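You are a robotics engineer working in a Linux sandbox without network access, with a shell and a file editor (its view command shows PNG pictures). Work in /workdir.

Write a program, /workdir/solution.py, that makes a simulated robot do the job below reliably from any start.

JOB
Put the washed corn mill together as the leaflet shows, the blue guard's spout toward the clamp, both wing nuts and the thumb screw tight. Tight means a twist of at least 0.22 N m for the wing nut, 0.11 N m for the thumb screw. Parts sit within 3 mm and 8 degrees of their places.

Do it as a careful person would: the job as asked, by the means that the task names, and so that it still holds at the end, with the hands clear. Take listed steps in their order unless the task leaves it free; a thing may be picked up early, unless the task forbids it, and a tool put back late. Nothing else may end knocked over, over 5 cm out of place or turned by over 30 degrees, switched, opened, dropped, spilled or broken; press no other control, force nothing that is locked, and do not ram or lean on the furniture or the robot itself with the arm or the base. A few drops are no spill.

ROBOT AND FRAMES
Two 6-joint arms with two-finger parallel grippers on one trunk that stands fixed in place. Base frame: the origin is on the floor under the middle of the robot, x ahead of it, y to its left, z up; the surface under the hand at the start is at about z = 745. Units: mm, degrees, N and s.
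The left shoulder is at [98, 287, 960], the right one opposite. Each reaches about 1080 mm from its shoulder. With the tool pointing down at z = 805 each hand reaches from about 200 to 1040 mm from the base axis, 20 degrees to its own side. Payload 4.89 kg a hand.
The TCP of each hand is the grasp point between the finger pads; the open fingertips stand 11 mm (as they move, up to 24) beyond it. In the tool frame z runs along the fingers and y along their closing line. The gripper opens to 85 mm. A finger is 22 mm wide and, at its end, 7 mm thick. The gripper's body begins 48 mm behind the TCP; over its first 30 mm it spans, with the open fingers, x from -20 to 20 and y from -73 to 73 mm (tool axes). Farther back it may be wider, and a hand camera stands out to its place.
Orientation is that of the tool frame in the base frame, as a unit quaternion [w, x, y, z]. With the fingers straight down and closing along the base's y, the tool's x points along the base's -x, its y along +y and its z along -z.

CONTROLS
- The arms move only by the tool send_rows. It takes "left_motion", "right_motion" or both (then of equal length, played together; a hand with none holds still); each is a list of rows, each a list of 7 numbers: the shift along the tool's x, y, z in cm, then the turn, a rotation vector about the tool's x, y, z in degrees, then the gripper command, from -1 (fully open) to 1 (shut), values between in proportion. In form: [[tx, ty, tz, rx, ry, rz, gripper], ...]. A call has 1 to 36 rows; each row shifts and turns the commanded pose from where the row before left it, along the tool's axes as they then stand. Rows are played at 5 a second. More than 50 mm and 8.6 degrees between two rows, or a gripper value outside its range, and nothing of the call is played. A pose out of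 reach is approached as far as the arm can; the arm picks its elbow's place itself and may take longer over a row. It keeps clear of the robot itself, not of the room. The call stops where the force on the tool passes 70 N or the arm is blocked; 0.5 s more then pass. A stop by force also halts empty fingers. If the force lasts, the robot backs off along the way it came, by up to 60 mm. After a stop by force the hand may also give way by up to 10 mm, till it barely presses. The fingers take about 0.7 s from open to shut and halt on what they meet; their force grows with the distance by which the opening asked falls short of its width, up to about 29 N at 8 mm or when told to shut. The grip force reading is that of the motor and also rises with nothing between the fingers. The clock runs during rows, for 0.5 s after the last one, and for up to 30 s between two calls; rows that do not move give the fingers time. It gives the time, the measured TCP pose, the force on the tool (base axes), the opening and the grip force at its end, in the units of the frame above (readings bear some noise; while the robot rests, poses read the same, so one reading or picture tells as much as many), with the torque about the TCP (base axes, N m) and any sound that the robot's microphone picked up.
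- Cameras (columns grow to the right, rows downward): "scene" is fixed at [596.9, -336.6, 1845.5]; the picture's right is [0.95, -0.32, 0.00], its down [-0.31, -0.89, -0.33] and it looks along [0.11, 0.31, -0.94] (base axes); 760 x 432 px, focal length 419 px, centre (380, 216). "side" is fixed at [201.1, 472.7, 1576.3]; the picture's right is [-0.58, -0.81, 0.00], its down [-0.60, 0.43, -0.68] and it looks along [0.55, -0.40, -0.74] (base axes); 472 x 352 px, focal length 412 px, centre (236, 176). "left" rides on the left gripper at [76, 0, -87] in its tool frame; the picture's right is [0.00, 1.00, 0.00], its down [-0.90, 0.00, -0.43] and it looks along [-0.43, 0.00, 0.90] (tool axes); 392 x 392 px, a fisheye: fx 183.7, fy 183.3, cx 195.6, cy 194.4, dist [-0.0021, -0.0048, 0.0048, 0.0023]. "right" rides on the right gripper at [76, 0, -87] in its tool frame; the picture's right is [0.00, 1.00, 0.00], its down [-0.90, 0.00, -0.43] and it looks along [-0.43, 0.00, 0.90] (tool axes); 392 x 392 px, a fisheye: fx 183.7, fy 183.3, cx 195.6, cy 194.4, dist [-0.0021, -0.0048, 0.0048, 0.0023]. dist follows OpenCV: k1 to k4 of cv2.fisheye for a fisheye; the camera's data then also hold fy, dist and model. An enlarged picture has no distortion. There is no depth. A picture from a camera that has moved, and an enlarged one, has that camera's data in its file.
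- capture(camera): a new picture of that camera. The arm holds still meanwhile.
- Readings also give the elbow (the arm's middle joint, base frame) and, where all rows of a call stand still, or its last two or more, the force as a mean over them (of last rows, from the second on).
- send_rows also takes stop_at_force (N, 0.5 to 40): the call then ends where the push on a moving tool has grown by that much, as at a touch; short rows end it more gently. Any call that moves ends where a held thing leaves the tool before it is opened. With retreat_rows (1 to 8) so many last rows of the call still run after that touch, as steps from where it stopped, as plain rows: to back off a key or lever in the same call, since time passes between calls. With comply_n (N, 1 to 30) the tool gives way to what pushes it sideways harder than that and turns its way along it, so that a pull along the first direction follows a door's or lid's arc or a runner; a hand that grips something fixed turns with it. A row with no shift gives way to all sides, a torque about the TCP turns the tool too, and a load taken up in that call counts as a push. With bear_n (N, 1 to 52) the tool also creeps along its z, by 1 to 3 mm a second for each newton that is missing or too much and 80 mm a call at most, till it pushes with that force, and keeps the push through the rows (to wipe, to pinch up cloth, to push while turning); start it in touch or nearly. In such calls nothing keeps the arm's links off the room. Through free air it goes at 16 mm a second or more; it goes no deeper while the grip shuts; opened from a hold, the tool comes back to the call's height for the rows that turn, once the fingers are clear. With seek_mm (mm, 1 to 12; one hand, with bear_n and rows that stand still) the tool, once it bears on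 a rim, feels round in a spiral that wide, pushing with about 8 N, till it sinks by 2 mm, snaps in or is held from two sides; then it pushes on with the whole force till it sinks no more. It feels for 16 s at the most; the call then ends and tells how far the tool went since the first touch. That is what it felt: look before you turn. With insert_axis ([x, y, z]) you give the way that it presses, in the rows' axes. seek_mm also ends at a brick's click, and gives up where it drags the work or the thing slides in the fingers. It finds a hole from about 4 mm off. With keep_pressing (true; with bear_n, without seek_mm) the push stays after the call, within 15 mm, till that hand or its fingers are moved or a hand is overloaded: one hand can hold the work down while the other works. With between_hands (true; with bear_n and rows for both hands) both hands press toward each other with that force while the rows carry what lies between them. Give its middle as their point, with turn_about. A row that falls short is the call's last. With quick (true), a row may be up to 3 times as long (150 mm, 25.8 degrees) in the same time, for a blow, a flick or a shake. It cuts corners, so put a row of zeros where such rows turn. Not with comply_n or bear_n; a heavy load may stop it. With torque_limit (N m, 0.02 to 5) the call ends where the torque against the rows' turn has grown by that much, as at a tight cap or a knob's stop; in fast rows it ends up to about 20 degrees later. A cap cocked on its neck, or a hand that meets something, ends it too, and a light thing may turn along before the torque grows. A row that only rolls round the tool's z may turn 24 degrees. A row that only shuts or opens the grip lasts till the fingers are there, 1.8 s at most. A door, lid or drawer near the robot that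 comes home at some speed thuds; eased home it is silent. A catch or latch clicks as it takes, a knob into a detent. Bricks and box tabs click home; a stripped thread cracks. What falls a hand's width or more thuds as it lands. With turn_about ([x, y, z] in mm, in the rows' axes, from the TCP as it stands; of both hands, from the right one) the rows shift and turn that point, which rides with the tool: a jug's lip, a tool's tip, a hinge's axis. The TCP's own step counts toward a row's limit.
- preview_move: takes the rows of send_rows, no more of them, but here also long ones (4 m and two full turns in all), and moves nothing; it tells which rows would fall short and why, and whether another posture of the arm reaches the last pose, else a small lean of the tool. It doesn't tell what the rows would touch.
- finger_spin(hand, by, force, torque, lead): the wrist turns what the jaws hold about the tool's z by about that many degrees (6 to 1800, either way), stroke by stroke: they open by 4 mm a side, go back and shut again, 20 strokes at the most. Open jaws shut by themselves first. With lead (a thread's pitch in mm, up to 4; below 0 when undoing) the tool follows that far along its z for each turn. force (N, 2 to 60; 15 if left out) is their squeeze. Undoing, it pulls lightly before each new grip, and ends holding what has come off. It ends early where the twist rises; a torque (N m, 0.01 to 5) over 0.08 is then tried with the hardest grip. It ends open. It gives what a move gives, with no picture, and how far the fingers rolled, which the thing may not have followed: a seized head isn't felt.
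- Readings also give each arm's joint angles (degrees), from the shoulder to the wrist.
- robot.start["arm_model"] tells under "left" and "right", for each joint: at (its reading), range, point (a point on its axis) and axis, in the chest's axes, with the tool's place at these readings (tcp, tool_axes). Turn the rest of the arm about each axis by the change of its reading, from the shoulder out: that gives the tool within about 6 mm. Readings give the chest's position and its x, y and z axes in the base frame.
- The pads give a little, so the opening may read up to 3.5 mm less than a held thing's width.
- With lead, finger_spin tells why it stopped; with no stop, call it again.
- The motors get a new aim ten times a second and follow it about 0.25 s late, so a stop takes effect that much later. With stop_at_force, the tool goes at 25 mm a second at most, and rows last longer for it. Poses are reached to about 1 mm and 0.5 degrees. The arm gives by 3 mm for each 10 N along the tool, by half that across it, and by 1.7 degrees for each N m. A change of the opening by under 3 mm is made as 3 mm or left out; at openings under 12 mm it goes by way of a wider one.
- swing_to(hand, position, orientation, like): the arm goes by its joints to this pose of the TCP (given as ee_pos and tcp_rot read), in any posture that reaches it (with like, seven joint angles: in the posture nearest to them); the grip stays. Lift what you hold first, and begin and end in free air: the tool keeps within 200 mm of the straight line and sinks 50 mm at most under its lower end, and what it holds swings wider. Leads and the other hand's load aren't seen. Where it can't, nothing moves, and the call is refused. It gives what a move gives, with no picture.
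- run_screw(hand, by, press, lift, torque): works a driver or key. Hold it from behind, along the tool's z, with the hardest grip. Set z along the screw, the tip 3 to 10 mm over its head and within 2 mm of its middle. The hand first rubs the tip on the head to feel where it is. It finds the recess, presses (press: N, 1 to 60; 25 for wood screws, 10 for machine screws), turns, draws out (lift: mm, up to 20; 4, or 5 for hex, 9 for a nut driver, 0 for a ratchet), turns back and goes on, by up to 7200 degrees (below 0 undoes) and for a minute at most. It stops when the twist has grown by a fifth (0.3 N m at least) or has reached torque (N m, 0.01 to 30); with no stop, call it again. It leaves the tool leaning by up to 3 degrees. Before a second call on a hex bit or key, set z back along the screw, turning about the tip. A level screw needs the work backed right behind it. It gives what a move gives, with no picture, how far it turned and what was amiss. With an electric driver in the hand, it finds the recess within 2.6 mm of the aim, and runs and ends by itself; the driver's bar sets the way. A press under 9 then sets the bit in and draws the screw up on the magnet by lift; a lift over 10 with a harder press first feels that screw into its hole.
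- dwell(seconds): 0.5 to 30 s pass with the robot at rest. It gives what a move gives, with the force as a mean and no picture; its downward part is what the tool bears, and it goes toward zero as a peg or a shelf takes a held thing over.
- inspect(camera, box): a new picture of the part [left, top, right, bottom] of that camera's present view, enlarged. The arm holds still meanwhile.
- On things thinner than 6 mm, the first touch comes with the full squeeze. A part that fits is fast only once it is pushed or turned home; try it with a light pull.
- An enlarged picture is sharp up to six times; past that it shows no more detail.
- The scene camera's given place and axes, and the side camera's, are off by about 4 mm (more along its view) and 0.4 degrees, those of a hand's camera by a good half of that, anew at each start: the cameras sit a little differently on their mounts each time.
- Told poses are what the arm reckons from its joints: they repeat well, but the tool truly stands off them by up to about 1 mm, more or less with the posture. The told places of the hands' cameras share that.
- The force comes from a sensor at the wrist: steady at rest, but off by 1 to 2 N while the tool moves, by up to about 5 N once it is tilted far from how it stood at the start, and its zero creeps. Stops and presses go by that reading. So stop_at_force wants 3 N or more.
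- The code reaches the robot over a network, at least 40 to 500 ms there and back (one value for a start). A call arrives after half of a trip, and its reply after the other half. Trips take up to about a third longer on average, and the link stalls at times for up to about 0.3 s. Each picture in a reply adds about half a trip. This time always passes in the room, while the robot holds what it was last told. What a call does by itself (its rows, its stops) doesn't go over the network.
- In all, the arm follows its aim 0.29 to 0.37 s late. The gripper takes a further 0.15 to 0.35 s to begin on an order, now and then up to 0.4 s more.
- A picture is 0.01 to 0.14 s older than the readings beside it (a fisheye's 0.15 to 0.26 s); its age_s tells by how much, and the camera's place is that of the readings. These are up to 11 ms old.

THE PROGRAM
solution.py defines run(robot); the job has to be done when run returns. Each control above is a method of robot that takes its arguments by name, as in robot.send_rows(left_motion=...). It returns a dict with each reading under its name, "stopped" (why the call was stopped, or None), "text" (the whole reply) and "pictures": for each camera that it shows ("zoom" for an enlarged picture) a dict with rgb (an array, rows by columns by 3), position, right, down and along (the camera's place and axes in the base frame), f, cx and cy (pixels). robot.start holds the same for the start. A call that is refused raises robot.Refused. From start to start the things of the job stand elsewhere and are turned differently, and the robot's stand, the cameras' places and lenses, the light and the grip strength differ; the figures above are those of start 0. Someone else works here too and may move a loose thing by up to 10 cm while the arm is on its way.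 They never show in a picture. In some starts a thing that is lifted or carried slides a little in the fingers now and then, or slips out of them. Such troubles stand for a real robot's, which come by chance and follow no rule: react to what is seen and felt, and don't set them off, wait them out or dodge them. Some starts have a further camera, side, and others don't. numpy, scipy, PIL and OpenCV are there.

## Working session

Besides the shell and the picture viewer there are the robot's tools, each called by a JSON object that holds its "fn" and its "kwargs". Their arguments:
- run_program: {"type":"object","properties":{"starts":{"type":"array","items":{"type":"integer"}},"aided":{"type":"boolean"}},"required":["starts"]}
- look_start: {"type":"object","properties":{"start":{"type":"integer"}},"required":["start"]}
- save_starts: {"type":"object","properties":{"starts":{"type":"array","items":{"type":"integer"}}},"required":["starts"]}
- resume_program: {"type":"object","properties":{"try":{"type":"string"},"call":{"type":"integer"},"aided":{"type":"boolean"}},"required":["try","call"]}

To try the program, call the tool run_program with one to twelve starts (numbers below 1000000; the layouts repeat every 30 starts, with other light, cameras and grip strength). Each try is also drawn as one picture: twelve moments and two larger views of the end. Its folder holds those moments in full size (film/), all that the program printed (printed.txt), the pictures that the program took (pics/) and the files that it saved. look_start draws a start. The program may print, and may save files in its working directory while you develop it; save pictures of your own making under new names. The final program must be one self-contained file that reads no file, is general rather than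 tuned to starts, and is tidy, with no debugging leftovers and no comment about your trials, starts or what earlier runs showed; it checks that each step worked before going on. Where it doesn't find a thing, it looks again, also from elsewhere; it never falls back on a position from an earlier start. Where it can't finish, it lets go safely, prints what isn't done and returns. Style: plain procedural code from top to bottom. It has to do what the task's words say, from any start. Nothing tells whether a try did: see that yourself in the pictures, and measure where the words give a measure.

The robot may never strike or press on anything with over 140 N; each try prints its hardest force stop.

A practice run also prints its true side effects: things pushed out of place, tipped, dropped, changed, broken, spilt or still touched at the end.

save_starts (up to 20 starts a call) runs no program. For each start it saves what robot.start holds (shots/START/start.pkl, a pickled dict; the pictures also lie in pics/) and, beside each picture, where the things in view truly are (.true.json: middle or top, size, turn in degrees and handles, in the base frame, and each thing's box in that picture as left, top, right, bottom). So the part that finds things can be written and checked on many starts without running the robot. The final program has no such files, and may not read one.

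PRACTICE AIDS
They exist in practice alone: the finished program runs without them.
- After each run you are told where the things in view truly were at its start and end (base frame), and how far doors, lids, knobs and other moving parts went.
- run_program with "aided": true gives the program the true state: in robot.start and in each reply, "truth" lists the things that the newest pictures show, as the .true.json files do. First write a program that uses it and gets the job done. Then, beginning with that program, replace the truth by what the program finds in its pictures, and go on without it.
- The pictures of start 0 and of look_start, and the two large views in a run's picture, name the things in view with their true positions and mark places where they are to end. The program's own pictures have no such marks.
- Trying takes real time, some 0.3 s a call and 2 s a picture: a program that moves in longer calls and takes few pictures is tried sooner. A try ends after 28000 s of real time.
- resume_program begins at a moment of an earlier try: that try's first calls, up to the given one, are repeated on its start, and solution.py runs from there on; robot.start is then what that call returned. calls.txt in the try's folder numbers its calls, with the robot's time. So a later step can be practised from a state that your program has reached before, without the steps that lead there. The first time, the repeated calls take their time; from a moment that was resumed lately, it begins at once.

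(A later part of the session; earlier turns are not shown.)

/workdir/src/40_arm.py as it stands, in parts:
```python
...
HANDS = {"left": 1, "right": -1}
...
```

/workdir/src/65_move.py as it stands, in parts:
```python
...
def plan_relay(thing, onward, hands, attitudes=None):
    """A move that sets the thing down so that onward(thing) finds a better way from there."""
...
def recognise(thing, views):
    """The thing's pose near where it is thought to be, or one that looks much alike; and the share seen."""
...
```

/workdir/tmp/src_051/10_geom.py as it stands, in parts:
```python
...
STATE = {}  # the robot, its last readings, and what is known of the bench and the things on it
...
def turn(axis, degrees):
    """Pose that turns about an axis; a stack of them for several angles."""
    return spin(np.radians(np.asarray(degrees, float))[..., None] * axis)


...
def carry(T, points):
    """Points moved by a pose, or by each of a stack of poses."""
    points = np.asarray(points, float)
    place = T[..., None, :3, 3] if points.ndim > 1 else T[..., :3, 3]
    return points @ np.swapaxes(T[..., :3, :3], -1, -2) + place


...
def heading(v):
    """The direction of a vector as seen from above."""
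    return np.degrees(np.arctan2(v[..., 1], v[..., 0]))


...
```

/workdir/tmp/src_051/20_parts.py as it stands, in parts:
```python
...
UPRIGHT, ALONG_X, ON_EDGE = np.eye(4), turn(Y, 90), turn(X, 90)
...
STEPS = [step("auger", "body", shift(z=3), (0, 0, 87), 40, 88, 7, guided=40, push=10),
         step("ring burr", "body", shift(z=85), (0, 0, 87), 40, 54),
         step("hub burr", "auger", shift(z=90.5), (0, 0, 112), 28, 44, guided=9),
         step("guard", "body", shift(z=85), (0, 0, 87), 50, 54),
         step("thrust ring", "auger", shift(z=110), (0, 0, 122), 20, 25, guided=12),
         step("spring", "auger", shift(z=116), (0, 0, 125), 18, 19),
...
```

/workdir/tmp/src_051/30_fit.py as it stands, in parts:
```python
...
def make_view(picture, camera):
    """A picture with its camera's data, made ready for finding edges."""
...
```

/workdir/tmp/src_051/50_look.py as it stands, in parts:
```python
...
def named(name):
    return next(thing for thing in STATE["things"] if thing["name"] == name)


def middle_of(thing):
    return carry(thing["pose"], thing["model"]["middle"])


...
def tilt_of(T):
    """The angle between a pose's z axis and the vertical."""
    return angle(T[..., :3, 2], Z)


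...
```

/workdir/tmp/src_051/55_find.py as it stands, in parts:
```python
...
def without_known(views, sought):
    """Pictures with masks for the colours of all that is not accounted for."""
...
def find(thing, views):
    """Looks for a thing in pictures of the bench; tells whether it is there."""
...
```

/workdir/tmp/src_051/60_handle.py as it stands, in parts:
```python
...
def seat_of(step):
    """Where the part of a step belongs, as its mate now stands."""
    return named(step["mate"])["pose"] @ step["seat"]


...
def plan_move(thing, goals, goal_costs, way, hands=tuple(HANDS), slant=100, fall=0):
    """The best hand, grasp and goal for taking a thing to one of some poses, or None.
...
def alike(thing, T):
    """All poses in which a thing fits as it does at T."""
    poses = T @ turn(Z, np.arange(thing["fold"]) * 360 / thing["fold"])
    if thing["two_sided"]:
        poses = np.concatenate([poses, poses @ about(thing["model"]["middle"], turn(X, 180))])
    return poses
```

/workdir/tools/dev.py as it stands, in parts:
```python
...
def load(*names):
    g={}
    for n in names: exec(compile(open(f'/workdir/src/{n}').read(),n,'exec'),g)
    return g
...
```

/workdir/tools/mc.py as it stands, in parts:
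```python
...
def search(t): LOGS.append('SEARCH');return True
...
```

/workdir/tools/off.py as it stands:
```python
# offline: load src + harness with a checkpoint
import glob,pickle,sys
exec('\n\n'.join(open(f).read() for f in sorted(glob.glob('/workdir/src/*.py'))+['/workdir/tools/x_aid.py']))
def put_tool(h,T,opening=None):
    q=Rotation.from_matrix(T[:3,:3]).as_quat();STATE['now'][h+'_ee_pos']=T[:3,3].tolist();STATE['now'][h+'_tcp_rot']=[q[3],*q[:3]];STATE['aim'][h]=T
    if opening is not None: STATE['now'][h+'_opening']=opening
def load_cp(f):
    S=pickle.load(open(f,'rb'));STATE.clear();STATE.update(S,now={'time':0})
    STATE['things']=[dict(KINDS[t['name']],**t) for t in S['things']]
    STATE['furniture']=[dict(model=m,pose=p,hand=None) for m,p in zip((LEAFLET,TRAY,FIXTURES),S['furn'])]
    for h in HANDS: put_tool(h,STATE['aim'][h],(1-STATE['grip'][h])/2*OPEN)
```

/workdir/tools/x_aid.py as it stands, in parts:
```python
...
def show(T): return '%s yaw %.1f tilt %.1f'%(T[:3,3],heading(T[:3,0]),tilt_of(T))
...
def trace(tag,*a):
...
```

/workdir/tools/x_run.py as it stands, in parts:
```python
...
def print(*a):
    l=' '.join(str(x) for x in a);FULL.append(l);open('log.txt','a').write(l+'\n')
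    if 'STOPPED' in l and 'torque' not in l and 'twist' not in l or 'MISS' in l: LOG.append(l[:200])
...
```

```bash
cd /workdir; cat src/30_fit.py; cat src/50_look.py
```

```text
# ---------------------------------------------------------------- fitting models to pictures


def camera_of(view):
    """Pose of a picture's camera, with the mount's measured correction."""
    return view["told"] @ STATE["mount"][view["camera"]]


def edge_distances(tone):
    """For eight directions across an edge: each pixel's distance (in quarters) to the nearest such edge."""
    gx, gy = (cv2.Sobel(tone, cv2.CV_32F, *order) for order in ((1, 0), (0, 1)))
    edges = cv2.Canny((gx * 250).astype(np.int16), (gy * 250).astype(np.int16), 50, 90, L2gradient=True) > 0
    across = np.degrees(np.arctan2(2 * (gx * gy).sum(-1), (gx * gx - gy * gy).sum(-1))) / 2
    layers = [1 - np.uint8(edges & (abs(wrap(across - a, 180)) < 20)) for a in np.arange(8) * 22.5]
    return np.dstack([np.uint8(cv2.distanceTransform(layer, cv2.DIST_L2, 3).clip(0, 63) * 4) for layer in layers])


def make_view(picture, camera):
    """A picture with its camera's data, made ready for finding edges."""
    rot = np.array([picture["right"], picture["down"], picture["along"]], float).T
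    told = pose(picture["position"], Rotation.from_matrix(rot).as_matrix())
    tone = cv2.GaussianBlur(np.log(picture["rgb"].astype(np.float32) + 25), (0, 0), 0.8)
    return dict(camera=camera, told=told, f=picture["f"], c=np.array([picture["cx"], picture["cy"]]) - 0.5,
                rgb=picture["rgb"], tone=tone, distances=edge_distances(tone), cover=np.zeros((0, 3)), fingers=None)


def project(view, points):
    """The pixels at which points show in a picture."""
    back, points = inv(camera_of(view)), np.asarray(points, float)
    local = back[:3, :3] @ points.reshape(-1, 3).T + back[:3, 3:]
    pixels = local[:2] * (view["f"] / np.maximum(local[2], 1)) + view["c"][:, None]
    return np.moveaxis(pixels.reshape(2, *points.shape[:-1]), 0, -1)


def scale_of(view, point):
    """Pixels to the millimetre at a point."""
    return view["f"] / np.linalg.norm(point - camera_of(view)[:3, 3])


def in_picture(view, pixels, margin=3):
    rows, columns = (np.array(view["rgb"].shape[:2]) - 1) / 2
    return (abs(pixels[..., 0] - columns) < columns - margin) & (abs(pixels[..., 1] - rows) < rows - margin)


def values_at(image, pixels, *layer):
    """What an image holds at some pixels."""
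    column, row = (np.clip(pixels[..., k] + 0.5, 0, image.shape[1 - k] - 1).astype(int) for k in (0, 1))
    return image[(row, column, *layer)]


def unhidden(points, blockers, eye, target, cell):
    """Which points the eye sees past the blockers (surface points less than a cell apart)."""
    frame = inv(pose(eye) @ swing(Z, target - eye))
    scale = np.linalg.norm(target - eye) / cell
    p, b = carry(frame, points), carry(frame, blockers)
    b = b[b[:, 2] > 5]
    spot = p[:, :2] / p[:, 2:] * scale
    low = spot.min(0) - 2
    spot = (spot - low).astype(int)
    cells = np.floor(b[:, :2] / b[:, 2:] * scale - low).astype(int)
    depth = np.full(np.minimum(spot.max(0) + 3, 1500), 1e6, np.float32)
    inside = np.all((cells >= 0) & (cells < depth.shape), 1)
    np.minimum.at(depth, tuple(cells[inside].T), b[inside, 2].astype(np.float32))
    depth = cv2.dilate(depth, np.ones((3, 3)))
    return p[:, 2] < depth[tuple(np.minimum(spot, np.array(depth.shape) - 1).T)] + 1.2 * cell


def past_fingers(points, eye, tool, width):
    """Which points the eye sees past the fingers and palm of a hand."""
    half = hand_boxes(width)[:5]
    low = np.concatenate([half[:, 0:6:2], half[:, [0, 3, 4]] * [1, -1, 1]])
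    high = np.concatenate([half[:, 1:6:2], half[:, [1, 2, 5]] * [1, -1, 1]])
    start = carry(inv(tool), eye)
    ray = (carry(inv(tool), points) - start)[:, None] + 1e-9
    a, b = (low - start) / ray, (high - start) / ray
    enter, leave = np.minimum(a, b).max(-1), np.maximum(a, b).min(-1)
    return ~np.any((enter < leave) & (enter < 1) & (leave > 0), 1)


def outline(model, eye):
    """Indices of the model's edge points that an eye at this place in its frame sees."""
    ray = eye - model["at"]
    front1, front2 = (np.einsum("ij,ij->i", ray, model[n]) > 0 for n in ("n1", "n2"))
    k = np.flatnonzero(np.where(model["sharp"], front1 | front2, front1 != front2))
    k = k[np.abs(np.sum(unit(ray[k]) * model["along"][k], 1)) < 0.94]
    return k[unhidden(model["at"][k], model["skin"], eye, model["middle"], model["step"])]


def seen_edges(model, T, view):
    """The part's edge points that fall in a picture and that nothing known covers."""
    eye = camera_of(view)[:3, 3]
    k = outline(model, carry(inv(T), eye))
    k = k[in_picture(view, project(view, carry(T, model["at"][k])))]
    if len(k) and view["fingers"]:
        k = k[past_fingers(carry(T, model["at"][k]), eye, *view["fingers"])]
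    if len(k) and len(view["cover"]):
        k = k[unhidden(carry(T, model["at"][k]), view["cover"], eye, carry(T, model["middle"]), 2.0)]
    return k


def edge_offsets(model, T, view, k, reach):
    """For each edge point: how far (mm) the best picture edge lies to its side, and how clear it is."""
    points = carry(T, model["at"][k])
    ray = points - camera_of(view)[:3, 3]
    along = model["along"][k] @ T[:3, :3].T
    side = unit(np.cross(along, ray))
    pixel = project(view, points)
    tangent = unit(project(view, points + 0.1 * along) - pixel)
    normal = tangent[:, ::-1] * [-1, 1]
    gain = np.sum((project(view, points + 0.1 * side) - pixel) * normal, 1) / 0.1
    n = int(np.clip(2 * reach * np.median(np.abs(gain)), 3, 40)) + 2
    steps = np.arange(-n, n + 1)
    grid = pixel[:, None] + steps[:, None] * normal[:, None]
    lines = [cv2.remap(view["tone"], (grid + d * tangent[:, None]).astype(np.float32), None,
                       cv2.INTER_LINEAR, borderMode=cv2.BORDER_REPLICATE) for d in (-2.5, 0, 2.5)]
    line = sum(lines) / 3
    slope = np.linalg.norm(line[:, 2:] - line[:, :-2], axis=-1)
    slant = np.linalg.norm(lines[2] - lines[0], axis=-1)[:, 2:-2] * 0.4
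    before, here, after = slope[:, :-2], slope[:, 1:-1], slope[:, 2:]
    clear = np.clip((here - 1.5 * slant - 0.03) / 0.09, 0, 1) * ((here >= before) & (here > after))
    exact = steps[2:-2] + np.clip(0.5 * (before - after) / np.minimum(before - 2 * here + after, -1e-6), -1, 1)
    offset = exact / gain[:, None]
    spread = np.maximum(reach, 1.0 / np.abs(gain))[:, None]
    merit = clear * np.exp(-0.5 * (offset / spread) ** 2)
    best = np.arange(len(k)), np.argmax(merit * (1 + np.minimum(here, 0.5)), 1)
    return points, side, offset[best], merit[best]


def agreement(model, T, views, reach=0.3):
    """Length (mm) of the part's edges that the pictures confirm, and its share of those in view."""
    found = total = 0
    for view in views:
        k = seen_edges(model, T, view)
        if len(k):
            found += edge_offsets(model, T, view, k, reach)[3].sum()
            total += len(k)
    return found * 1.2 * model["step"], found / max(total, 1)


def robust_step(J, gap, weight, reach):
    """Weighted least squares that pays little heed to gaps which don't fit the rest."""
    w = weight
    for _ in range(4):
        move = np.linalg.solve(J.T @ (J * w[:, None]) + 0.05 * np.eye(J.shape[1]), J.T @ (w * gap))
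        w = weight / (1 + ((gap - J @ move) / (0.5 * reach)) ** 2)
    return move


def refine(model, T, views, reaches=(2, 1.4, 1, 0.7, 0.5, 0.4, 0.3), free=np.eye(6)):
    """Moves a part till its edges lie on those of the pictures.

    free: columns are the allowed motions (shift, then turn about its middle) in base axes."""
    for round_, reach in enumerate(reaches):
        if round_ % 3 == 0:
            seen = [seen_edges(model, T, view) for view in views]
        middle = carry(T, model["middle"])
        rows, gaps, weights = [np.zeros((0, 6))], [[]], [[]]
        for view, k in zip(views, seen):
            if len(k):
                points, side, offset, merit = edge_offsets(model, T, view, k, reach)
                rows.append(np.c_[side, np.cross(points - middle, side) / model["radius"]])
                gaps.append(offset)
                weights.append(merit ** 0.5)
        move = free @ robust_step(np.concatenate(rows) @ free, np.concatenate(gaps), np.concatenate(weights), reach)
        T = pose(move[:3]) @ about(middle, spin(move[3:] / model["radius"])) @ T
    return T


def closeness(model, k, T, pixels, view, spread):
    """How near (0 to 1) the edge points k come to a picture's edges; pixels has them at poses much like T."""
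    at, along = model["at"][k], model["along"][k]
    scale = scale_of(view, carry(T, model["middle"]))
    way = np.round(heading(project(view, carry(T, at + along)) - project(view, carry(T, at))) / 22.5 + 4).astype(int)
    gaps = values_at(view["distances"], pixels, way % 8) / (4 * spread * scale)
    return np.where(in_picture(view, pixels), np.exp(-gaps), 0.3).mean(-1)


def jiggle(model, T, views, size):
    """Draws a pose that is about size mm off toward the pictures' edges, by random trials that close in."""
    chance = np.random.default_rng(0)
    for spread in np.geomspace(size, 0.9, 7):
        moves = chance.normal(size=(250, 6)) * spread * np.repeat([0.6, 1 / model["radius"]], 3)
        poses, scores = T @ about_middle(model, moves), np.zeros(len(moves))
        for view in views:
            k = seen_edges(model, T, view)
            k = k[::len(k) // 80 + 1]
            if len(k):
                scores += closeness(model, k, T, project(view, carry(poses, model["at"][k])), view, spread)
        T = T @ about_middle(model, moves[np.argsort(-scores)[:8]].mean(0))
    return T


def about_middle(model, moves):
    """Poses for small moves (shift, rotation vector) about a model's middle."""
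    return about(model["middle"], pose(moves[..., :3]) @ spin(moves[..., 3:]))
# ---------------------------------------------------------------- looking

FLAT, SLIDING = np.eye(6)[:, [0, 1, 2, 5]], np.eye(6)[:, [0, 1, 5]]
CLOSING_IN = (3, 2, 1.4, 1, 0.7, 0.5, 0.4, 0.3)
SEEN = 0.3  # the share of a thing's edges that a picture has to confirm


def named(name):
    return next(thing for thing in STATE["things"] if thing["name"] == name)


def middle_of(thing):
    return carry(thing["pose"], thing["model"]["middle"])


def pieces_of(thing):
    """The known things that make up a thing, or that it is a patch of."""
    return thing.get("pieces", [thing])


def tilt_of(T):
    """The angle between a pose's z axis and the vertical."""
    return angle(T[..., :3, 2], Z)


def picture(hand, point, size):
    """An enlarged picture, size mm across, of a place from where the hand is."""
    tool, lens, load = tool_of(hand), STATE["fisheye"][hand], held_by(hand)
    ray = carry(inv(tool @ STATE["lens"][hand]), point)
    half = np.clip(np.arctan2(size / 2, np.linalg.norm(ray)) * lens["f"], 32, 130)
    middle = unit(ray[:2]) * np.radians(angle(ray, Z)) * lens["f"] + (lens["cx"], lens["cy"])
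    middle = np.clip(middle, half, np.array(lens["rgb"].shape[1::-1]) - half - 1)
    reply = STATE["robot"].inspect(camera=hand, box=[int(v) for v in (*(middle - half), *(middle + half))])
    shot = dict(reply["pictures"]["zoom"], position=(tool @ STATE["lens"][hand])[:3, 3])
    return dict(make_view(shot, hand), load=load, fingers=(tool, opening_of(hand)),
                carried=np.zeros((0, 3)) if load is None else placed(load, "hull"))


def covered(views, thing):
    """The views, with all else that is known to stand near the thing as cover."""
    others = [t for t in STATE["things"] if t["pose"] is not None and not t["hand"]
              and not any(t is piece for piece in pieces_of(thing))]
    near = [placed(t, "hull") for t in others if np.linalg.norm(middle_of(t) - middle_of(thing))
            < t["model"]["radius"] + thing["model"]["radius"] + 120]
    return [dict(v, cover=np.concatenate([*near, v["carried"][:0 if v["load"] is thing else None]]))
            for v in views]


def aimed(hand, eye, target, roll=0.0, aside=-0.2):
    """Tool pose that puts the camera at eye, with the target well beside the fingers."""
    T = turn(Z, heading(target - shoulder(hand)) + roll) @ DOWN
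    T = swing(carry(T, unit(Z + aside * X)), target - eye) @ T
    return pose(eye - carry(T, STATE["lens"][hand][:3, 3])) @ T


def viewpoints(hand, thing, count, facing=None, rolls=(0,)):
    """Tool poses that show a thing well from different sides; the tool keeps its facing where it can."""
    middle, lens = middle_of(thing), STATE["lens"][hand]
    sides = [turn(Z, a)[:3, :3] @ turn(Y, s)[:3, 2] for s, step in ((8, 120), (25, 45), (42, 30), (56, 30))
             for a in range(0, 360, step)]
    eyes = [middle + (140 + 1.5 * thing["model"]["radius"] + more) * side for side in sides for more in (0, 70)]
    poses = [aimed(hand, eye, middle, roll, aside) for eye in eyes for roll in rolls for aside in (-0.2, 0.2)]
    if facing is not None:
        poses += [pose(eye - facing[:3, :3] @ lens[:3, 3], facing[:3, :3]) for eye in eyes]
    points, others, marks = obstacles(), obstacles(pieces_of(thing)), placed(thing, "rough")
    others = others[np.linalg.norm(others - middle, axis=1) < 300]
    options = []
    for T in poses:
        eye = (T @ lens)[:3, 3]
        off_axis = angle(middle - eye, (T @ lens)[:3, 2])
        if off_axis < 38 and slack(hand, T) > 2 and room(hand, T, points) > 14:
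            seen = (unhidden(marks, others, eye, middle, 7.0)
                    & past_fingers(marks, eye, T, opening_of(hand)))
            cost = np.linalg.norm(eye - middle) / 700 + (off_axis / 70) ** 2 + (angle(eye - middle, Z) / 100) ** 3
            options.append((T, unit(eye - middle), 1.5 * seen.mean() - cost))
    chosen, last = [], tool_of(hand) if facing is None else facing

    def worth(option):
        T, side, merit = option
        apart = min([angle(side, other) for _, other, _ in chosen] + [55]) / 55
        rolled = min([angle(T[:3, 1], other[:3, 1]) for other, _, _ in chosen] + [90]) / 90
        turning = np.linalg.norm(rotvec(inv(last) @ T))
        return merit + 0.7 * apart + (0.7 * rolled if len(rolls) > 1 else -0.2 * turning)

    while options and len(chosen) < count:
        chosen.append(max(options, key=worth))
        T, side, _ = chosen[-1]
        options = [o for o in options if angle(o[1], side) > 22 or angle(o[0][:3, 1], T[:3, 1]) > 45]
    return [T for T, _, _ in chosen]


def look_at(hand, thing, count=2, facing=None, rolls=(0,), spare=30):
    """Pictures of a thing from several sides."""
    open_if_empty(hand)
    spots, views = viewpoints(hand, thing, count, facing, rolls), []
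    while spots:
        here = joints(hand, tool_of(hand))
        T = spots.pop(int(np.argmin([np.abs(joints(hand, T) - here).max() for T in spots])))
        if travel(hand, T):
            views.append(picture(hand, middle_of(thing), 2 * thing["model"]["radius"] + spare))
    return views


def patch(thing, point, radius):
    """What lies of a thing within a radius of a point in its frame."""
    model = thing["model"]

    def within(key, reach):
        return np.linalg.norm(model[key] - point, axis=1) < reach

    edges = {key: model[key][within("at", radius)] for key in ("at", "along", "n1", "n2", "sharp")}
    return dict(thing, pieces=[thing], model=dict(
        model, **edges, middle=np.array(point, float), radius=radius,
        skin=model["skin"][within("skin", radius + 60)], rough=model["rough"][within("rough", radius)]))


def track(thing, views, reaches=CLOSING_IN, off=0):
    """The thing's pose near where it is thought to be, and the share of its edges that confirm it."""
    model, views = thing["model"], covered(views, thing)
    T = refine(model, jiggle(model, thing["pose"], views, off) if off else thing["pose"], views, reaches)
    length, share = agreement(model, T, views, reaches[-1])
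    if tilt_of(T) < 15:
        level = refine(model, about(carry(T, model["middle"]), swing(T[:3, 2], Z)) @ T, views, reaches[-4:], FLAT)
        if agreement(model, level, views, reaches[-1])[0] > 0.86 * length:
            T = level
    return T, share


def twirl(thing, T, views):
    """The pose turned about the thing's own axis to the heading that the pictures bear out best."""
    model, views = thing["model"], covered(views, thing)
    poses = T @ turn(Z, np.arange(0, 360 / thing["fold"], 6))
    return max(poses, key=lambda T: agreement(model, T, views, 1.0)[0])


def centre(hand, thing, turning=False):
    """Corrects a thing's place by one picture from where the hand is; tells whether the thing is there.

    It is moved across the line of sight alone, and level rather than up or down."""
    model, middle = thing["model"], middle_of(thing)
    views = covered([picture(hand, middle, 2 * model["radius"] + 20)], thing)
    sight = middle - camera_of(views[0])[:3, 3]
    level = unit(np.cross(sight + 1e-3 * X, Z))
    free = np.array([[*level, 0, 0, 0], [*unit(np.cross(level, sight) * [1, 1, 0.4]), 0, 0, 0], [0, 0, 0, *Z]])
    T = refine(model, thing["pose"], views, CLOSING_IN, free[:3 if turning else 2].T)
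    trace("centre", thing, views, T, agreement(model, T, views)[1])
    if agreement(model, T, views)[1] < 0.8 * SEEN:
        return False
    thing["pose"] = T
    return True


def sight(hand, thing, turning):
    """Centres a thing from a spot close by, where neither the hand nor its load hides it."""
    start, points, load = STATE["aim"][hand], obstacles(), held_by(hand)
    moves = [(0, 0, 0)] + [(r * np.cos(a), r * np.sin(a), up) for r in (18, 36, 65, 95) for up in (0, 30)
                           for a in np.radians(heading(start[:3, 1]) + np.arange(0, 360, 45))]

    def in_sight(T):
        view = dict(camera=hand, told=T @ STATE["lens"][hand], rgb=np.zeros((400, 400)), f=150, c=np.full(2, 200),
                    fingers=(T, opening_of(hand)), load=load, carried=carry(T @ load["grip"], load["model"]["hull"]))
        return len(seen_edges(thing["model"], thing["pose"], covered([view], thing)[0]))

    needed = min(room(hand, start, points) - 2, 8)
    spots = [T for T in pose(moves) @ start
             if all(slack(hand, P) > -1 and room(hand, P, points) > needed for P in straight(start, T, 18))]
    edges = np.array([in_sight(T) for T in spots])
    worth = edges / edges.max(initial=1) - np.array([np.linalg.norm((T - start)[:3, 3]) for T in spots]) / 180
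    for k in np.argsort(-worth)[:2]:
        there = np.allclose(spots[k], start) or play(hand, straight(start, spots[k]) + [spots[k]])
        found = there and centre(hand, thing, turning)
        if not (glide(hand, start) and load["hand"]):
            break
        if found:
            return True
    return False


def grounded(thing, T, views):
    """The pose, moved along the line of sight till the thing rests on the bench, if it nearly does."""
    model = thing["model"]
    points = carry(T, model["hull"])
    floor = floor_under(points)
    gap = np.min(points[:, 2] - floor) - np.clip(T[2, 2] * model["hull"][:, 2].min(), 0, 1)
    if abs(gap) > 4.5 or np.ptp(floor) > 0:
        return T
    sight = np.sum([unit(points.mean(0) - camera_of(view)[:3, 3]) for view in views], 0)
    T = pose((np.clip(gap, -0.5, 0.5) - gap) * sight / sight[2]) @ T
    return refine(model, T, covered(views, thing), CLOSING_IN[2:], SLIDING)


def sight_pads(hand):
    """Pictures of the finger pads, which show roughly how the hand's camera sits."""
    pads = []
    for width in (34, OPEN):
        set_fingers(hand, width)
        rest(hand)
        for side in (0, 180):
            T = tool_of(hand) @ turn(Z, side) @ shift(0, opening_of(hand) / 2, finger_tip(opening_of(hand)))
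            view = dict(picture(hand, carry(T, (0, 3, -14)), 55), fingers=None)
            pads.append((T, view, seen_edges(PAD, T, view)))

    def pads_seen(mount):
        STATE["mount"][hand] = mount
        return sum(edge_offsets(PAD, T, view, k, 0.5)[3].sum() for T, view, k in pads)

    STATE["mount"][hand] = max((shift(x, y) for x in np.arange(-6, 6.1, 0.75) for y in range(-6, 7)), key=pads_seen)
    STATE["pads"][hand] = [(PAD, T, view, 0) for T, view, _ in pads]


def calibrate(hand, thing):
    """Measures how the hand's camera really sits, from the finger pads and views of a thing; gives its height."""
    views = covered(look_at(hand, thing, 4, rolls=(-100, -50, 0, 50, 100)), thing)
    T = track(thing, views)[0]
    for reach in (1.5, 1.5, 1.2, 1.2, 1, 1, 0.8, 0.8, 0.6, 0.5, 0.4, 0.4):
        rows, gaps, weights, middle = [], [], [], carry(T, thing["model"]["middle"])
        for model, at, view, loose in STATE["pads"][hand] + [(thing["model"], T, view, 1) for view in views]:
            points, side, offset, merit = edge_offsets(model, at, view, seen_edges(model, at, view), reach)
            camera = camera_of(view)
            local = side @ camera[:3, :3]
            rows.append(np.c_[-local, -np.cross(carry(inv(camera), points), local) / 300,
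                              loose * side, loose * np.cross(points - middle, side) / 50])
            gaps.append(offset)
            weights.append(merit ** 0.5 * 200 / max(len(merit), 200))
        move = robust_step(np.concatenate(rows), np.concatenate(gaps), np.concatenate(weights), reach)
        STATE["mount"][hand] = STATE["mount"][hand] @ pose(move[:3]) @ spin(move[3:6] / 300)
        T = pose(move[6:9]) @ about(middle, spin(move[9:] / 50)) @ T
    thing["pose"] = T
    trace("mount", hand, STATE["mount"][hand][:3, 3], np.degrees(rotvec(STATE["mount"][hand])), T[:3, 3],
          np.array([agreement(m, at, [v])[1] for m, at, v, _ in STATE["pads"][hand]]), agreement(thing["model"], T, views)[1])
    return T[2, 3]
```

```bash
cd /workdir; cat tools/callpics.py; ./py tools/callpics.py runs/056_start124 249 251 253 255 257 259; ls runs/056_start124/pics | tail -4; cat runs/056_start124/pics/$(ls runs/056_start124/pics | grep json | tail -1); cat src/40_arm.py
```

```text
import sys,re,glob,cv2,numpy as np
run='/workdir/runs/'+sys.argv[1]
calls=[l.split() for l in open(run+'/calls.txt') if re.match(r'\d+ ',l)]
nums=sorted(int(f.split('/')[-1].split('_')[0]) for f in glob.glob(run+'/pics/*_zoom.png'))
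m=dict(zip([int(c[0]) for c in calls if c[3]=='inspect'],nums))
ims=[]
for a in sys.argv[2:]:
    im=cv2.resize(cv2.imread(run+'/pics/%03d_zoom.png'%m[int(a)]),(320,320));cv2.putText(im,a,(3,312),0,.5,(0,255,255),1);ims.append(im)
while len(ims)%4: ims.append(ims[0]*0)
cv2.imwrite('/workdir/tmp/a.png',np.vstack([np.hstack(ims[k:k+4]) for k in range(0,len(ims),4)]))
437_zoom.json
437_zoom.png
439_zoom.json
439_zoom.png
{"position": [849.9, -549.9, 1083.7], "right": [-0.0563, 0.9669, 0.2489], "down": [0.7247, -0.1318, 0.6763], "along": [0.6867, 0.2185, -0.6934], "f": 497.4, "cx": 197.8, "cy": 348.3, "age_s": 0.18}# ---------------------------------------------------------------- the arms

HANDS = {"left": 1, "right": -1}
DOWN = pose(rot=np.diag([-1.0, 1.0, -1.0]))
UPPER_ARM, FOREARM, SIDE_STEP, WRIST_LINK, TOOL_LENGTH = 425, 392, 134, 100, 242
OPEN, SHUT = 85.2, 0.6


def shoulder(hand):
    return np.array([60.0, 420 * HANDS[hand], 960])


def nearer_hand(point):
    return "left" if point[1] > 0 else "right"


def joints(hand, T):
    """Pan, lift, elbow, and the tool's pitch, lean and roll (degrees) for tool poses."""
    wrist = T[..., :3, 3] - TOOL_LENGTH * T[..., :3, 2] - shoulder(hand)
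    out = np.sqrt(np.maximum(wrist[..., 0] ** 2 + wrist[..., 1] ** 2 - SIDE_STEP ** 2, 1))
    pan = np.arctan2(wrist[..., 1], wrist[..., 0]) + HANDS[hand] * np.arctan2(SIDE_STEP, out)
    M = spin(-pan[..., None] * Z) @ T @ DOWN
    pitch = np.arctan2(M[..., 0, 2], M[..., 2, 2])
    r, z = out - WRIST_LINK * np.cos(pitch), wrist[..., 2] + WRIST_LINK * np.sin(pitch)
    elbow = np.arccos(np.clip((r * r + z * z - UPPER_ARM ** 2 - FOREARM ** 2) / (2 * UPPER_ARM * FOREARM), -1, 1))
    lift = np.arctan2(r, z) - np.arctan2(FOREARM * np.sin(elbow), UPPER_ARM + FOREARM * np.cos(elbow))
    lean, roll = -np.arcsin(np.clip(M[..., 1, 2], -1, 1)), np.arctan2(M[..., 1, 0], M[..., 1, 1])
    return np.degrees(np.stack([pan, lift, elbow, pitch, lean, roll], -1))


def slack(hand, T):
    """Degrees left to a joint's end, a singular posture or the own forearm; below 0 a pose is out of reach."""
    _, lift, elbow, pitch, lean, roll = np.moveaxis(joints(hand, T), -1, 0)
    bend, inward = lift + elbow - pitch, lean * HANDS[hand]
    return np.min([elbow - 15, 150 - elbow, 166 - abs(roll), bend + 55, 255 - bend, 68 + inward, 56 - inward,
                   bend + 22 - inward], 0)


def arm_at(hand, q):
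    """Tool pose for joint angles, and points along the forearm and wrist."""
    pan, (lift, elbow, pitch) = turn(Z, q[0]), np.radians(q[1:4])
    upper = UPPER_ARM * np.array([np.sin(lift), 0, np.cos(lift)])
    fore = FOREARM * np.array([np.sin(lift + elbow), 0, np.cos(lift + elbow)])
    inner = upper + fore - HANDS[hand] * SIDE_STEP * Y
    wrist = inner + WRIST_LINK * np.array([np.cos(pitch), 0, -np.sin(pitch)])
    links = shoulder(hand) + carry(pan, [upper + fore / 3, upper + fore * 2 / 3, upper + fore, inner, wrist])
    return pose(links[-1]) @ pan @ turn(Y, q[3]) @ turn(X, q[4]) @ turn(Z, q[5]) @ DOWN @ shift(z=TOOL_LENGTH), links


def tool_of(hand):
    """The measured pose of a hand's tool."""
    w, x, y, z = STATE["now"][hand + "_tcp_rot"]
    return pose(STATE["now"][hand + "_ee_pos"], Rotation.from_quat([x, y, z, w]).as_matrix())


def opening_of(hand):
    return STATE["now"][hand + "_opening"]


def finger_tip(width):
    """How far the finger tips stand beyond the TCP at an opening."""
    return np.sqrt(57.15 ** 2 - (width / 2 - 5) ** 2) - 32.85


# ---------------------------------------------------------------- keeping clear of things


def hand_boxes(width):
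    """The half of the gripper with y > 0, in the tool frame: x, y and z ranges, and a safety margin."""
    y, tip = width / 2, finger_tip(width)
    return np.array([(-11, 11, y, y + 7, tip - 38, tip, 0), (-7.5, 7.5, y + 7, y + 13, tip - 46, tip - 7, 0.5),
                     (-19.5, 19.5, y / 2 + 3, y + 13, -60, tip - 39, 1), (-13.5, 13.5, y, y + 31, -70, tip - 43, 2),
                     (-20, 20, 0, 42, -100, -48, 1), (-14, 14, 0, 67, -105, -62, 3),
                     (-54, 38, 0, 15, -125, -82, 4), (-38, 38, 0, 38, -TOOL_LENGTH, -99, 4),
                     (38, 99, 0, 15, -127, -82, 5)], float)


def floor_under(points):
    """Height of the mat, or else of the table, under points."""
    local = carry(inv(STATE["bench"]), points)
    on_mat = np.all(np.abs(local[..., :2]) < MAT_HALF + 1, -1)
    return STATE["bench"][2, 3] - MAT_THICK * ~on_mat


def placed(thing, density):
    """Points on a thing's surface where it now is; density is "hull" or "rough"."""
    return carry(thing["pose"], thing["model"][density])


def obstacles(skip=(), near=None):
    """Points on all that stands on the bench, set closely round the place near."""
    things = [t for t in STATE["furniture"] + STATE["things"]
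              if t["pose"] is not None and not t["hand"] and not any(t is s for s in skip)]
    points = [placed(t, "rough") for t in things]
    if near is not None:
        fine = np.concatenate([placed(t, "hull") for t in things])
        points.append(fine[np.linalg.norm(fine - near, axis=1) < 48])
    return np.concatenate(points)


def headroom(T, width):
    """Least height (mm) of the hand over the bench."""
    boxes = hand_boxes(width)
    corners = np.where(np.indices((2, 2, 2)).reshape(3, 8, 1).T, boxes[:, None, 1:6:2], boxes[:, None, 0:6:2])
    corners = carry(T, np.concatenate([corners, corners * [1, -1, 1]], 1))
    return np.min(corners[..., 2] - floor_under(corners) - boxes[:, 6:])


def clearance(hand, T, width, points):
    """Least gap (mm), up to 20, between the points and the hand or its wrist."""
    boxes = hand_boxes(width)
    low, high, margin = boxes[:, 0:6:2], boxes[:, 1:6:2], boxes[:, 6]
    links = arm_at(hand, joints(hand, T))[1]
    gaps = [np.min(links[:, 2] - floor_under(links)) - 70, cdist(links, points).min() - 70]
    local = (points - T[:3, 3]) @ T[:3, :3]
    local = local[np.einsum("ij,ij->i", local, local) < 290 ** 2].T.copy()
    local[1] = np.abs(local[1])
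    local = local[:, np.all((local > low.min(0)[:, None] - 25) & (local < high.max(0)[:, None] + 25), 0)]
    for a, b, m in zip(low[..., None], high[..., None], margin):
        gaps.append(np.maximum(a - local, local - b).max(0).min(initial=25) - m)
    return min(gaps)


def room(hand, T, points):
    """Least gap to bench and points of the hand as it now is, with what it holds, at a pose."""
    gap, thing = min(headroom(T, opening_of(hand)), clearance(hand, T, opening_of(hand), points)), held_by(hand)
    if thing is None:
        return gap
    load = carry(T @ thing["grip"], thing["model"]["rough"])
    near = points[np.all((points > load.min(0) - 25) & (points < load.max(0) + 25), 1)]
    return min(gap, np.min(load[:, 2] - floor_under(load)), cdist(load, near).min(initial=25) - 3)


def held_by(hand):
    return next((t for t in STATE["things"] if t["hand"] == hand), None)


# ---------------------------------------------------------------- moving


def note(reply):
    """Keeps a reply's readings. What is held rides with its hand; what slipped out lies somewhere below."""
    STATE["now"] = reply
    for thing in STATE["things"]:
        if thing["hand"]:
            thing["pose"] = tool_of(thing["hand"]) @ thing["grip"]
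            if opening_of(thing["hand"]) < SHUT:
                lose(thing)
    return reply


def lose(thing):
    """Notes that a thing has slipped out of the fingers."""
    points = placed(thing, "rough")
    thing.update(hand=None, pose=shift(z=np.max(floor_under(points) - points[:, 2])) @ thing["pose"])


def play(hand, poses, **options):
    """Runs the commanded pose through poses, one row each; tells whether it got to the end."""
    for k in range(0, len(poses), 36):
        way = np.array([STATE["aim"][hand], *poses[k:k + 36]])
        steps = inv(way[:-1]) @ way[1:]
        rows = np.c_[steps[:, :3, 3] / 10, np.degrees(rotvec(steps)), np.full(len(steps), STATE["grip"][hand])]
        reply = note(STATE["robot"].send_rows(**{hand + "_motion": rows.round(5).tolist()}, **options))
        cut_short = reply["stopped"] or "out of reach" in reply["text"]
        STATE["aim"][hand] = tool_of(hand) if cut_short else way[-1]
        if cut_short:
            rest(hand, 3)
            return False
    return True


def trim(hand):
    """In free air, draws the reckoned commanded pose toward the measured one, whose joints stick a little."""
    aim, tool = STATE["aim"][hand], tool_of(hand)
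    off = tool[:3, 3] - aim[:3, 3]
    share = 0.3 if np.linalg.norm(off) < 1.2 else 0.9
    STATE["aim"][hand] = pose(share * off) @ aim @ spin(0.6 * rotvec(inv(aim) @ tool))


def rest(hand, rows=2, **options):
    """Holds a hand still for some rows, in which its fingers take up their command."""
    return note(STATE["robot"].send_rows(**{hand + "_motion": [[0] * 6 + [STATE["grip"][hand]]] * rows}, **options))


def set_fingers(hand, width):
    grip = float(np.clip(1 - width / OPEN * 2, -1, 1))
    if grip != STATE["grip"][hand]:
        STATE["grip"][hand] = grip
        rest(hand, 1)


def straight(A, B, step=45.0):
    """Poses on the straight way from A to B, no more than a row apart."""
    way, turning = B[:3, 3] - A[:3, 3], rotvec(inv(A) @ B)
    n = int(max(np.linalg.norm(way) / step, np.degrees(np.linalg.norm(turning)) / 8)) + 1
    share = np.arange(1, n + 1)[:, None] / n
    return list(pose(share * way) @ A @ spin(share * turning))


def by_joints(hand, A, B):
    """Poses on the way from A to B that turns all joints evenly, no more than a row apart."""
    a, b = joints(hand, A), joints(hand, B)
    fine = np.array([arm_at(hand, a + (b - a) * s)[0] for s in np.linspace(0, 1, 13)])
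    steps = inv(fine[:-1]) @ fine[1:]
    shifts, turns = np.linalg.norm(steps[:, :3, 3], axis=1), np.degrees(np.linalg.norm(rotvec(steps), axis=1))
    n = int(12 * max(shifts.max() / 45, turns.max() / 8)) + 1
    return [arm_at(hand, a + (b - a) * k / n)[0] for k in range(1, n + 1)]


def glide(hand, goal, step=45.0, **options):
    """Moves the tool straight to a goal; tells whether it got there."""
    return np.allclose(STATE["aim"][hand], goal) or play(hand, straight(STATE["aim"][hand], goal, step), **options)


def raised(hand, T, height):
    """The pose lifted to a height, and drawn toward the shoulder as far as its reach needs."""
    T = shift(z=max(height - T[2, 3], 0)) @ T
    inward = unit((shoulder(hand) - T[:3, 3]) * [1, 1, 0])
    tries = pose(np.arange(0, 300, 10)[:, None] * inward) @ T
    return tries[np.argmax(slack(hand, tries) > 0)]


def route(hand, goal):
    """The lowest clear way to a goal, or None: up, across and down, with a step aside at the ends if need be."""
    start, points = STATE["aim"][hand], obstacles()
    ends = [(T[:3, 3], room(hand, T, points)) for T in (start, goal)]

    def clear(way, margin):
        checks = [T for A, B in zip(way, way[1:]) for T in straight(A, B, 15)]
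        needs = (min(margin, *[gap - 2.5 + 0.05 * np.linalg.norm(T[:3, 3] - at) for at, gap in ends]) for T in checks)
        return (slack(hand, np.array(checks)).min() > -3
                and all(room(hand, T, points) > needed for T, needed in zip(checks, needs)))

    def climb(end, height, margin):
        steps = [0 * X, *[size * side for size in (30, 70) for side in turn(Z, range(0, 360, 45))[:, :3, 0]]]
        ways = ([end, T, raised(hand, T, height)] for T in pose(steps) @ end)
        return next((way for way in ways if clear(way, margin)), None)

    for margin, rise in product((10, 3, 0.5), (0, 30, 60, 100, 150, 200, 260, 330, 420)):
        up, down = (climb(end, min(start[2, 3], goal[2, 3]) + rise, margin) for end in (start, goal))
        across = up and down and [up[-1], *by_joints(hand, up[-1], down[-1])]
        if across and clear(across, margin):
            way = up + across + down[::-1]
            legs = [(A, B) for A, B in zip(way, way[1:]) if not np.allclose(A, B, atol=0.01)]
            return [T for A, B in legs for T in straight(A, B)] or [goal]
    return None


def travel(hand, goal):
    """Takes the hand to a goal by a clear way, with the other hand out of the way."""
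    park("right" if hand == "left" else "left")
    way = route(hand, goal)
    STATE["parked"].discard(hand)
    if way is None or not play(hand, way + [goal]):
        return False
    trim(hand)
    return True


def open_if_empty(hand):
    """Opens an empty hand, higher up if the fingers have no room where it is."""
    aim = STATE["aim"][hand]
    if held_by(hand) is None and STATE["grip"][hand] > -1:
        if min(headroom(aim, OPEN), clearance(hand, aim, OPEN, obstacles())) < 3:
            travel(hand, raised(hand, aim, aim[2, 3] + 60))
        set_fingers(hand, OPEN)


def park(hand):
    """Takes a hand off the bench, to its own side."""
    if hand not in STATE["parked"]:
        way = route(hand, pose((480, 560 * HANDS[hand], 1020)) @ DOWN)
        if way is not None and play(hand, way):
            STATE["parked"].add(hand)Traceback (most recent call last):
  File "/workdir/tools/callpics.py", line 3, in <module>
    calls=[l.split() for l in open(run+'/calls.txt') if re.match(r'\d+ ',l)]
                              ~~~~^^^^^^^^^^^^^^^^^^
FileNotFoundError: [Errno 2] No such file or directory: '/workdir/runs/runs/056_start124/calls.txt'
```

View /workdir/tmp/a.png

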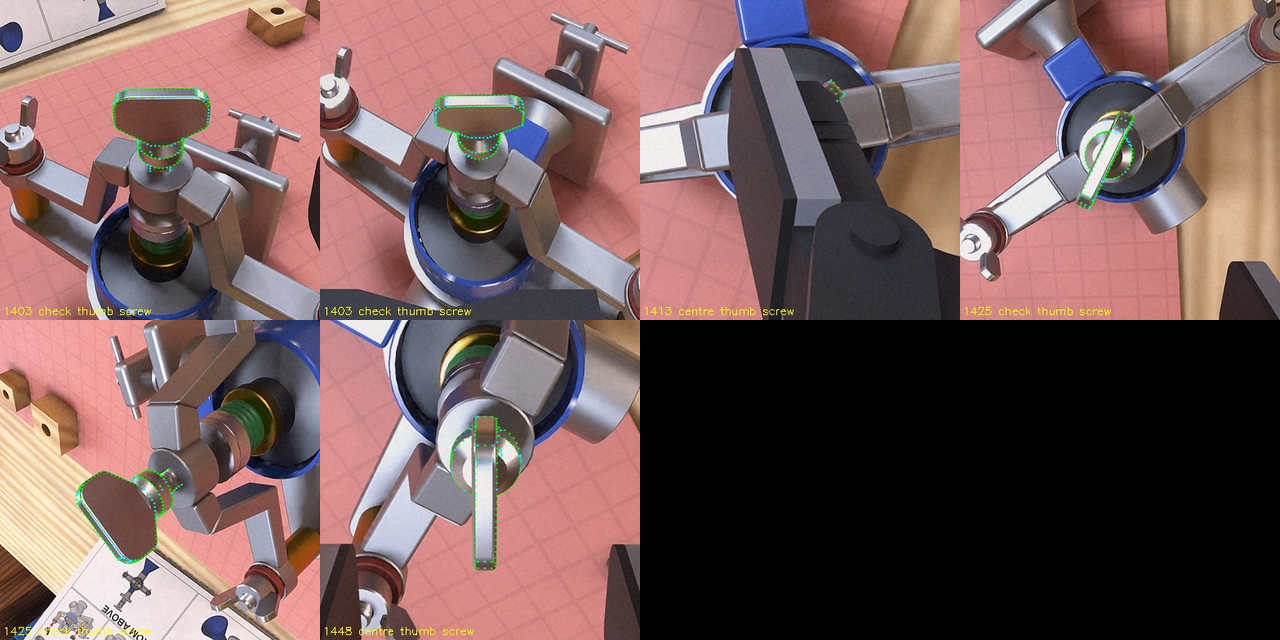

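```bash
cd /workdir; ./py tools/callpics.py 056_start124 249 251 253 255 257 259 261 263
```

```text
(no output)
```

View /workdir/tmp/a.png

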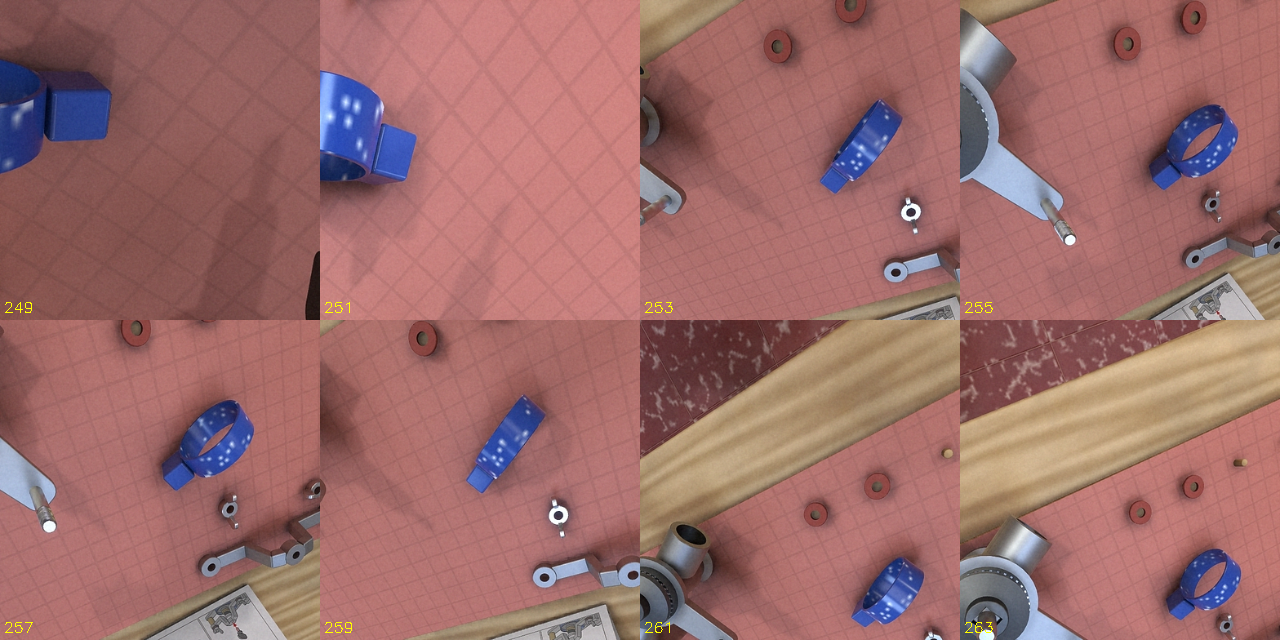

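```bash
cd /workdir; cat > tmp/edge.py <<'EOF'
exec(open('/workdir/tools/off.py').read())
import re,json
run='/workdir/runs/056_start124'
calls=[l.split() for l in open(run+'/calls.txt') if re.match(r'\d+ ',l)]
nums=sorted(int(f.split('/')[-1].split('_')[0]) for f in glob.glob(run+'/pics/*_zoom.png'))
m=dict(zip([int(c[0]) for c in calls if c[3]=='inspect'],nums))
def view(c,h='left'):
    n=m[c];j=json.load(open(run+'/pics/%03d_zoom.json'%n));j['rgb']=cv2.imread(run+'/pics/%03d_zoom.png'%n)[...,::-1].copy()
    return dict(make_view(j,h),load=None,carried=np.zeros((0,3)))
load_cp(run+'/cp_03.pkl');STATE['loud']=1
g=named('guard');g['lies']=[UPRIGHT,ON_EDGE@turn(Z,22)]
for a,b in ((253,255),(257,259),(261,263)):
    V=[view(a),view(b)];t0=time.time()
    print(find(g,without_known(V,g)),time.time()-t0,show(g['pose']),middle_of(g),heading(g['pose'][2,:3]))
    T,s=recognise(g,V);print('rec',s,heading(T[2,:3]),carry(T,g['model']['middle']))
g['pose']=T
pickle.dump(T,open('/workdir/tmp/edgeT.pkl','wb'))
step=STEPS[3]
def onward(part,hands):
    way=(step["lead"]-step["drop"]+12)*seat_of(step)[:3,2]
    return plan_move(part,alike(g,seat_of(step)),0,way,hands)
p=onward(g,tuple(HANDS));trace('plan',g,p)
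p=plan_relay(g,onward,tuple(HANDS));trace('plan',g,p);print(p and (p['width'],tilt_of(p['goal'])))
EOF
./py tmp/edge.py
```

```text
   0.0 merit   guard [849.67 149.24 781.26] yaw 120.1 tilt 89.6 score 0.72 share 0.67 aloft 0.5
   0.0 merit   guard [839.98 166.06 779.42] yaw -60.4 tilt 90.3 score 0.66 share 0.61 aloft -5.6
   0.0 merit   guard [849.67 149.24 781.27] yaw 120.1 tilt 89.6 score 0.72 share 0.67 aloft 0.5
True 1.5231115818023682 [835.22 152.62 784.79] yaw 120.1 tilt 89.6 [849.67 149.24 781.27] 70.50355106192157
   0.0 option  tilt 90 length 828 share 0.66
   0.0 option  tilt 90 length 890 share 0.72
rec 0.7212217981618624 -64.8636046279812 [849.37 149.53 780.38]
   0.0 merit   guard [851.1  150.51 778.38] yaw 121.7 tilt 88.6 score 0.77 share 0.68 aloft -2.2
   0.0 merit   guard [840.65 166.41 778.41] yaw -60.5 tilt 90.2 score 0.64 share 0.61 aloft -5.9
   0.0 merit   guard [850.92 150.36 778.64] yaw 121.4 tilt 89.1 score 0.79 share 0.68 aloft -1.9
True 1.1442410945892334 [836.45 153.32 782.46] yaw 121.4 tilt 89.1 [850.92 150.36 778.64] 68.2071412841462
   0.0 option  tilt 89 length 684 share 0.65
   0.0 option  tilt 90 length 701 share 0.73
rec 0.652967523318441 68.1006363461088 [851.13 150.52 778.24]
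   0.0 merit   guard [850.68 150.03 779.91] yaw 120.8 tilt 89.7 score 0.77 share 0.67 aloft -0.6
   0.0 merit   guard [840.88 166.22 778.44] yaw -60.3 tilt 90.3 score 0.63 share 0.59 aloft -7.7
   0.0 merit   guard [850.68 150.03 779.92] yaw 120.7 tilt 89.7 score 0.76 share 0.67 aloft -0.6
True 1.1197831630706787 [836.25 153.16 783.74] yaw 120.8 tilt 89.7 [850.68 150.03 779.91] 68.84095239548327
   0.0 option  tilt 90 length 860 share 0.66
   0.0 option  tilt 90 length 911 share 0.73
rec 0.7329037454538647 -64.93785490671122 [850.13 149.78 779.82]
   0.0 plan    guard None
   0.0 plan    guard left pick [839.44 162.18 793.38] yaw -141.7 tilt 142.3 place [842.84 287.62 796.7 ] yaw -70.8 tilt 130.0 wide 83 83 cost 8.1
(np.float64(60.7), np.float64(29.999999999999993))
```

```bash
cd /workdir; cat > tmp/opt.py <<'EOF'
import glob,re,numpy as np
R={}
for f in sorted(glob.glob('/workdir/runs/0[3-9]*/log.txt')):
    L=open(f).read().split('\n')
    for i,l in enumerate(L):
        m=re.match(r'\s*[\d.]+ locate\s+(guard|cup|ring burr)',l)
        if m and 'option' in L[i-1] and 'option' in L[i-2]:
            o=[[float(x) for x in re.search(r'tilt (\S+) length (\S+) share (\S+)',L[j]).groups()] for j in(i-2,i-1)]
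            if max(o[0][2],o[1][2])<.4: continue
            s=[a[1]*(1-.25/max(a[2],.05)) for a in o]
            R.setdefault(m.group(1),[]).append((round(s[1]/s[0],3),f.split('/')[-2],o[0][0]))
for k,v in R.items():
    v.sort();print(k,len(v),np.percentile([a[0] for a in v],[0,10,50,90,100]).round(2),v[-8:])
EOF
./py tmp/opt.py; ls runs/056_start124/film; cat start0/pics/000_scene.json | head -c 600
```

```text
ring burr 69 [0.45 0.52 0.55 0.58 0.68] [(0.58, '038_start6', 0.0), (0.581, '045_start41', 0.0), (0.584, '039_start11', 0.0), (0.584, '050_start67', 0.0), (0.592, '040_start18', 0.0), (0.594, '039_start15', 0.0), (0.602, '039_start16', 0.0), (0.679, '045_start49', 0.0)]
guard 74 [0.8  0.88 0.93 0.97 1.03] [(0.975, '045_start49', 0.0), (0.986, '038_start8', 0.0), (0.986, '048_start28', 0.0), (0.986, '050_start88', 0.0), (0.991, '051_start100', 0.0), (0.997, '035_start2', 0.0), (1.005, '038_start6', 0.0), (1.028, '056_start96', 0.0)]
cup 32 [0.6  0.76 0.79 0.86 1.37] [(0.816, '050_start79', 37.0), (0.818, '045_start45', 0.0), (0.836, '045_start47', 0.0), (0.848, '051_start95', 0.0), (0.86, '050_start67', 0.0), (0.86, '051_start103', 0.0), (1.254, '044_start32', 0.0), (1.367, '050_start62', 0.0)]
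00_0s.png
01_23s.png
02_54s.png
03_84s.png
04_110s.png
05_159s.png
06_243s.png
07_306s.png
08_381s.png
09_473s.png
10_626s.png
11_774s.png
{"position": [596.9, -336.6, 1845.5], "right": [0.9459, -0.3244, 0.0], "down": [-0.3065, -0.8939, -0.3271], "along": [0.1061, 0.3094, -0.945], "f": 419.0, "cx": 380.0, "cy": 216.0, "age_s": 0.091}
```

```bash
cd /workdir; cat tools/pick.py; ./py tools/pick.py 056_start124 32 33 34 35
```

```text
import sys,glob
from PIL import Image
d=glob.glob('/workdir/runs/%s*'%sys.argv[1])[0];ks=[int(a) for a in sys.argv[2:]];n=320;cols=min(4,len(ks))
M=Image.new('RGB',(n*cols,n*((len(ks)+cols-1)//cols)))
for i,k in enumerate(ks): M.paste(Image.open(d+'/snap%03d.jpg'%k).resize((n,n),Image.LANCZOS),(i%cols*n,i//cols*n))
M.save('/workdir/tmp/a.png')
```

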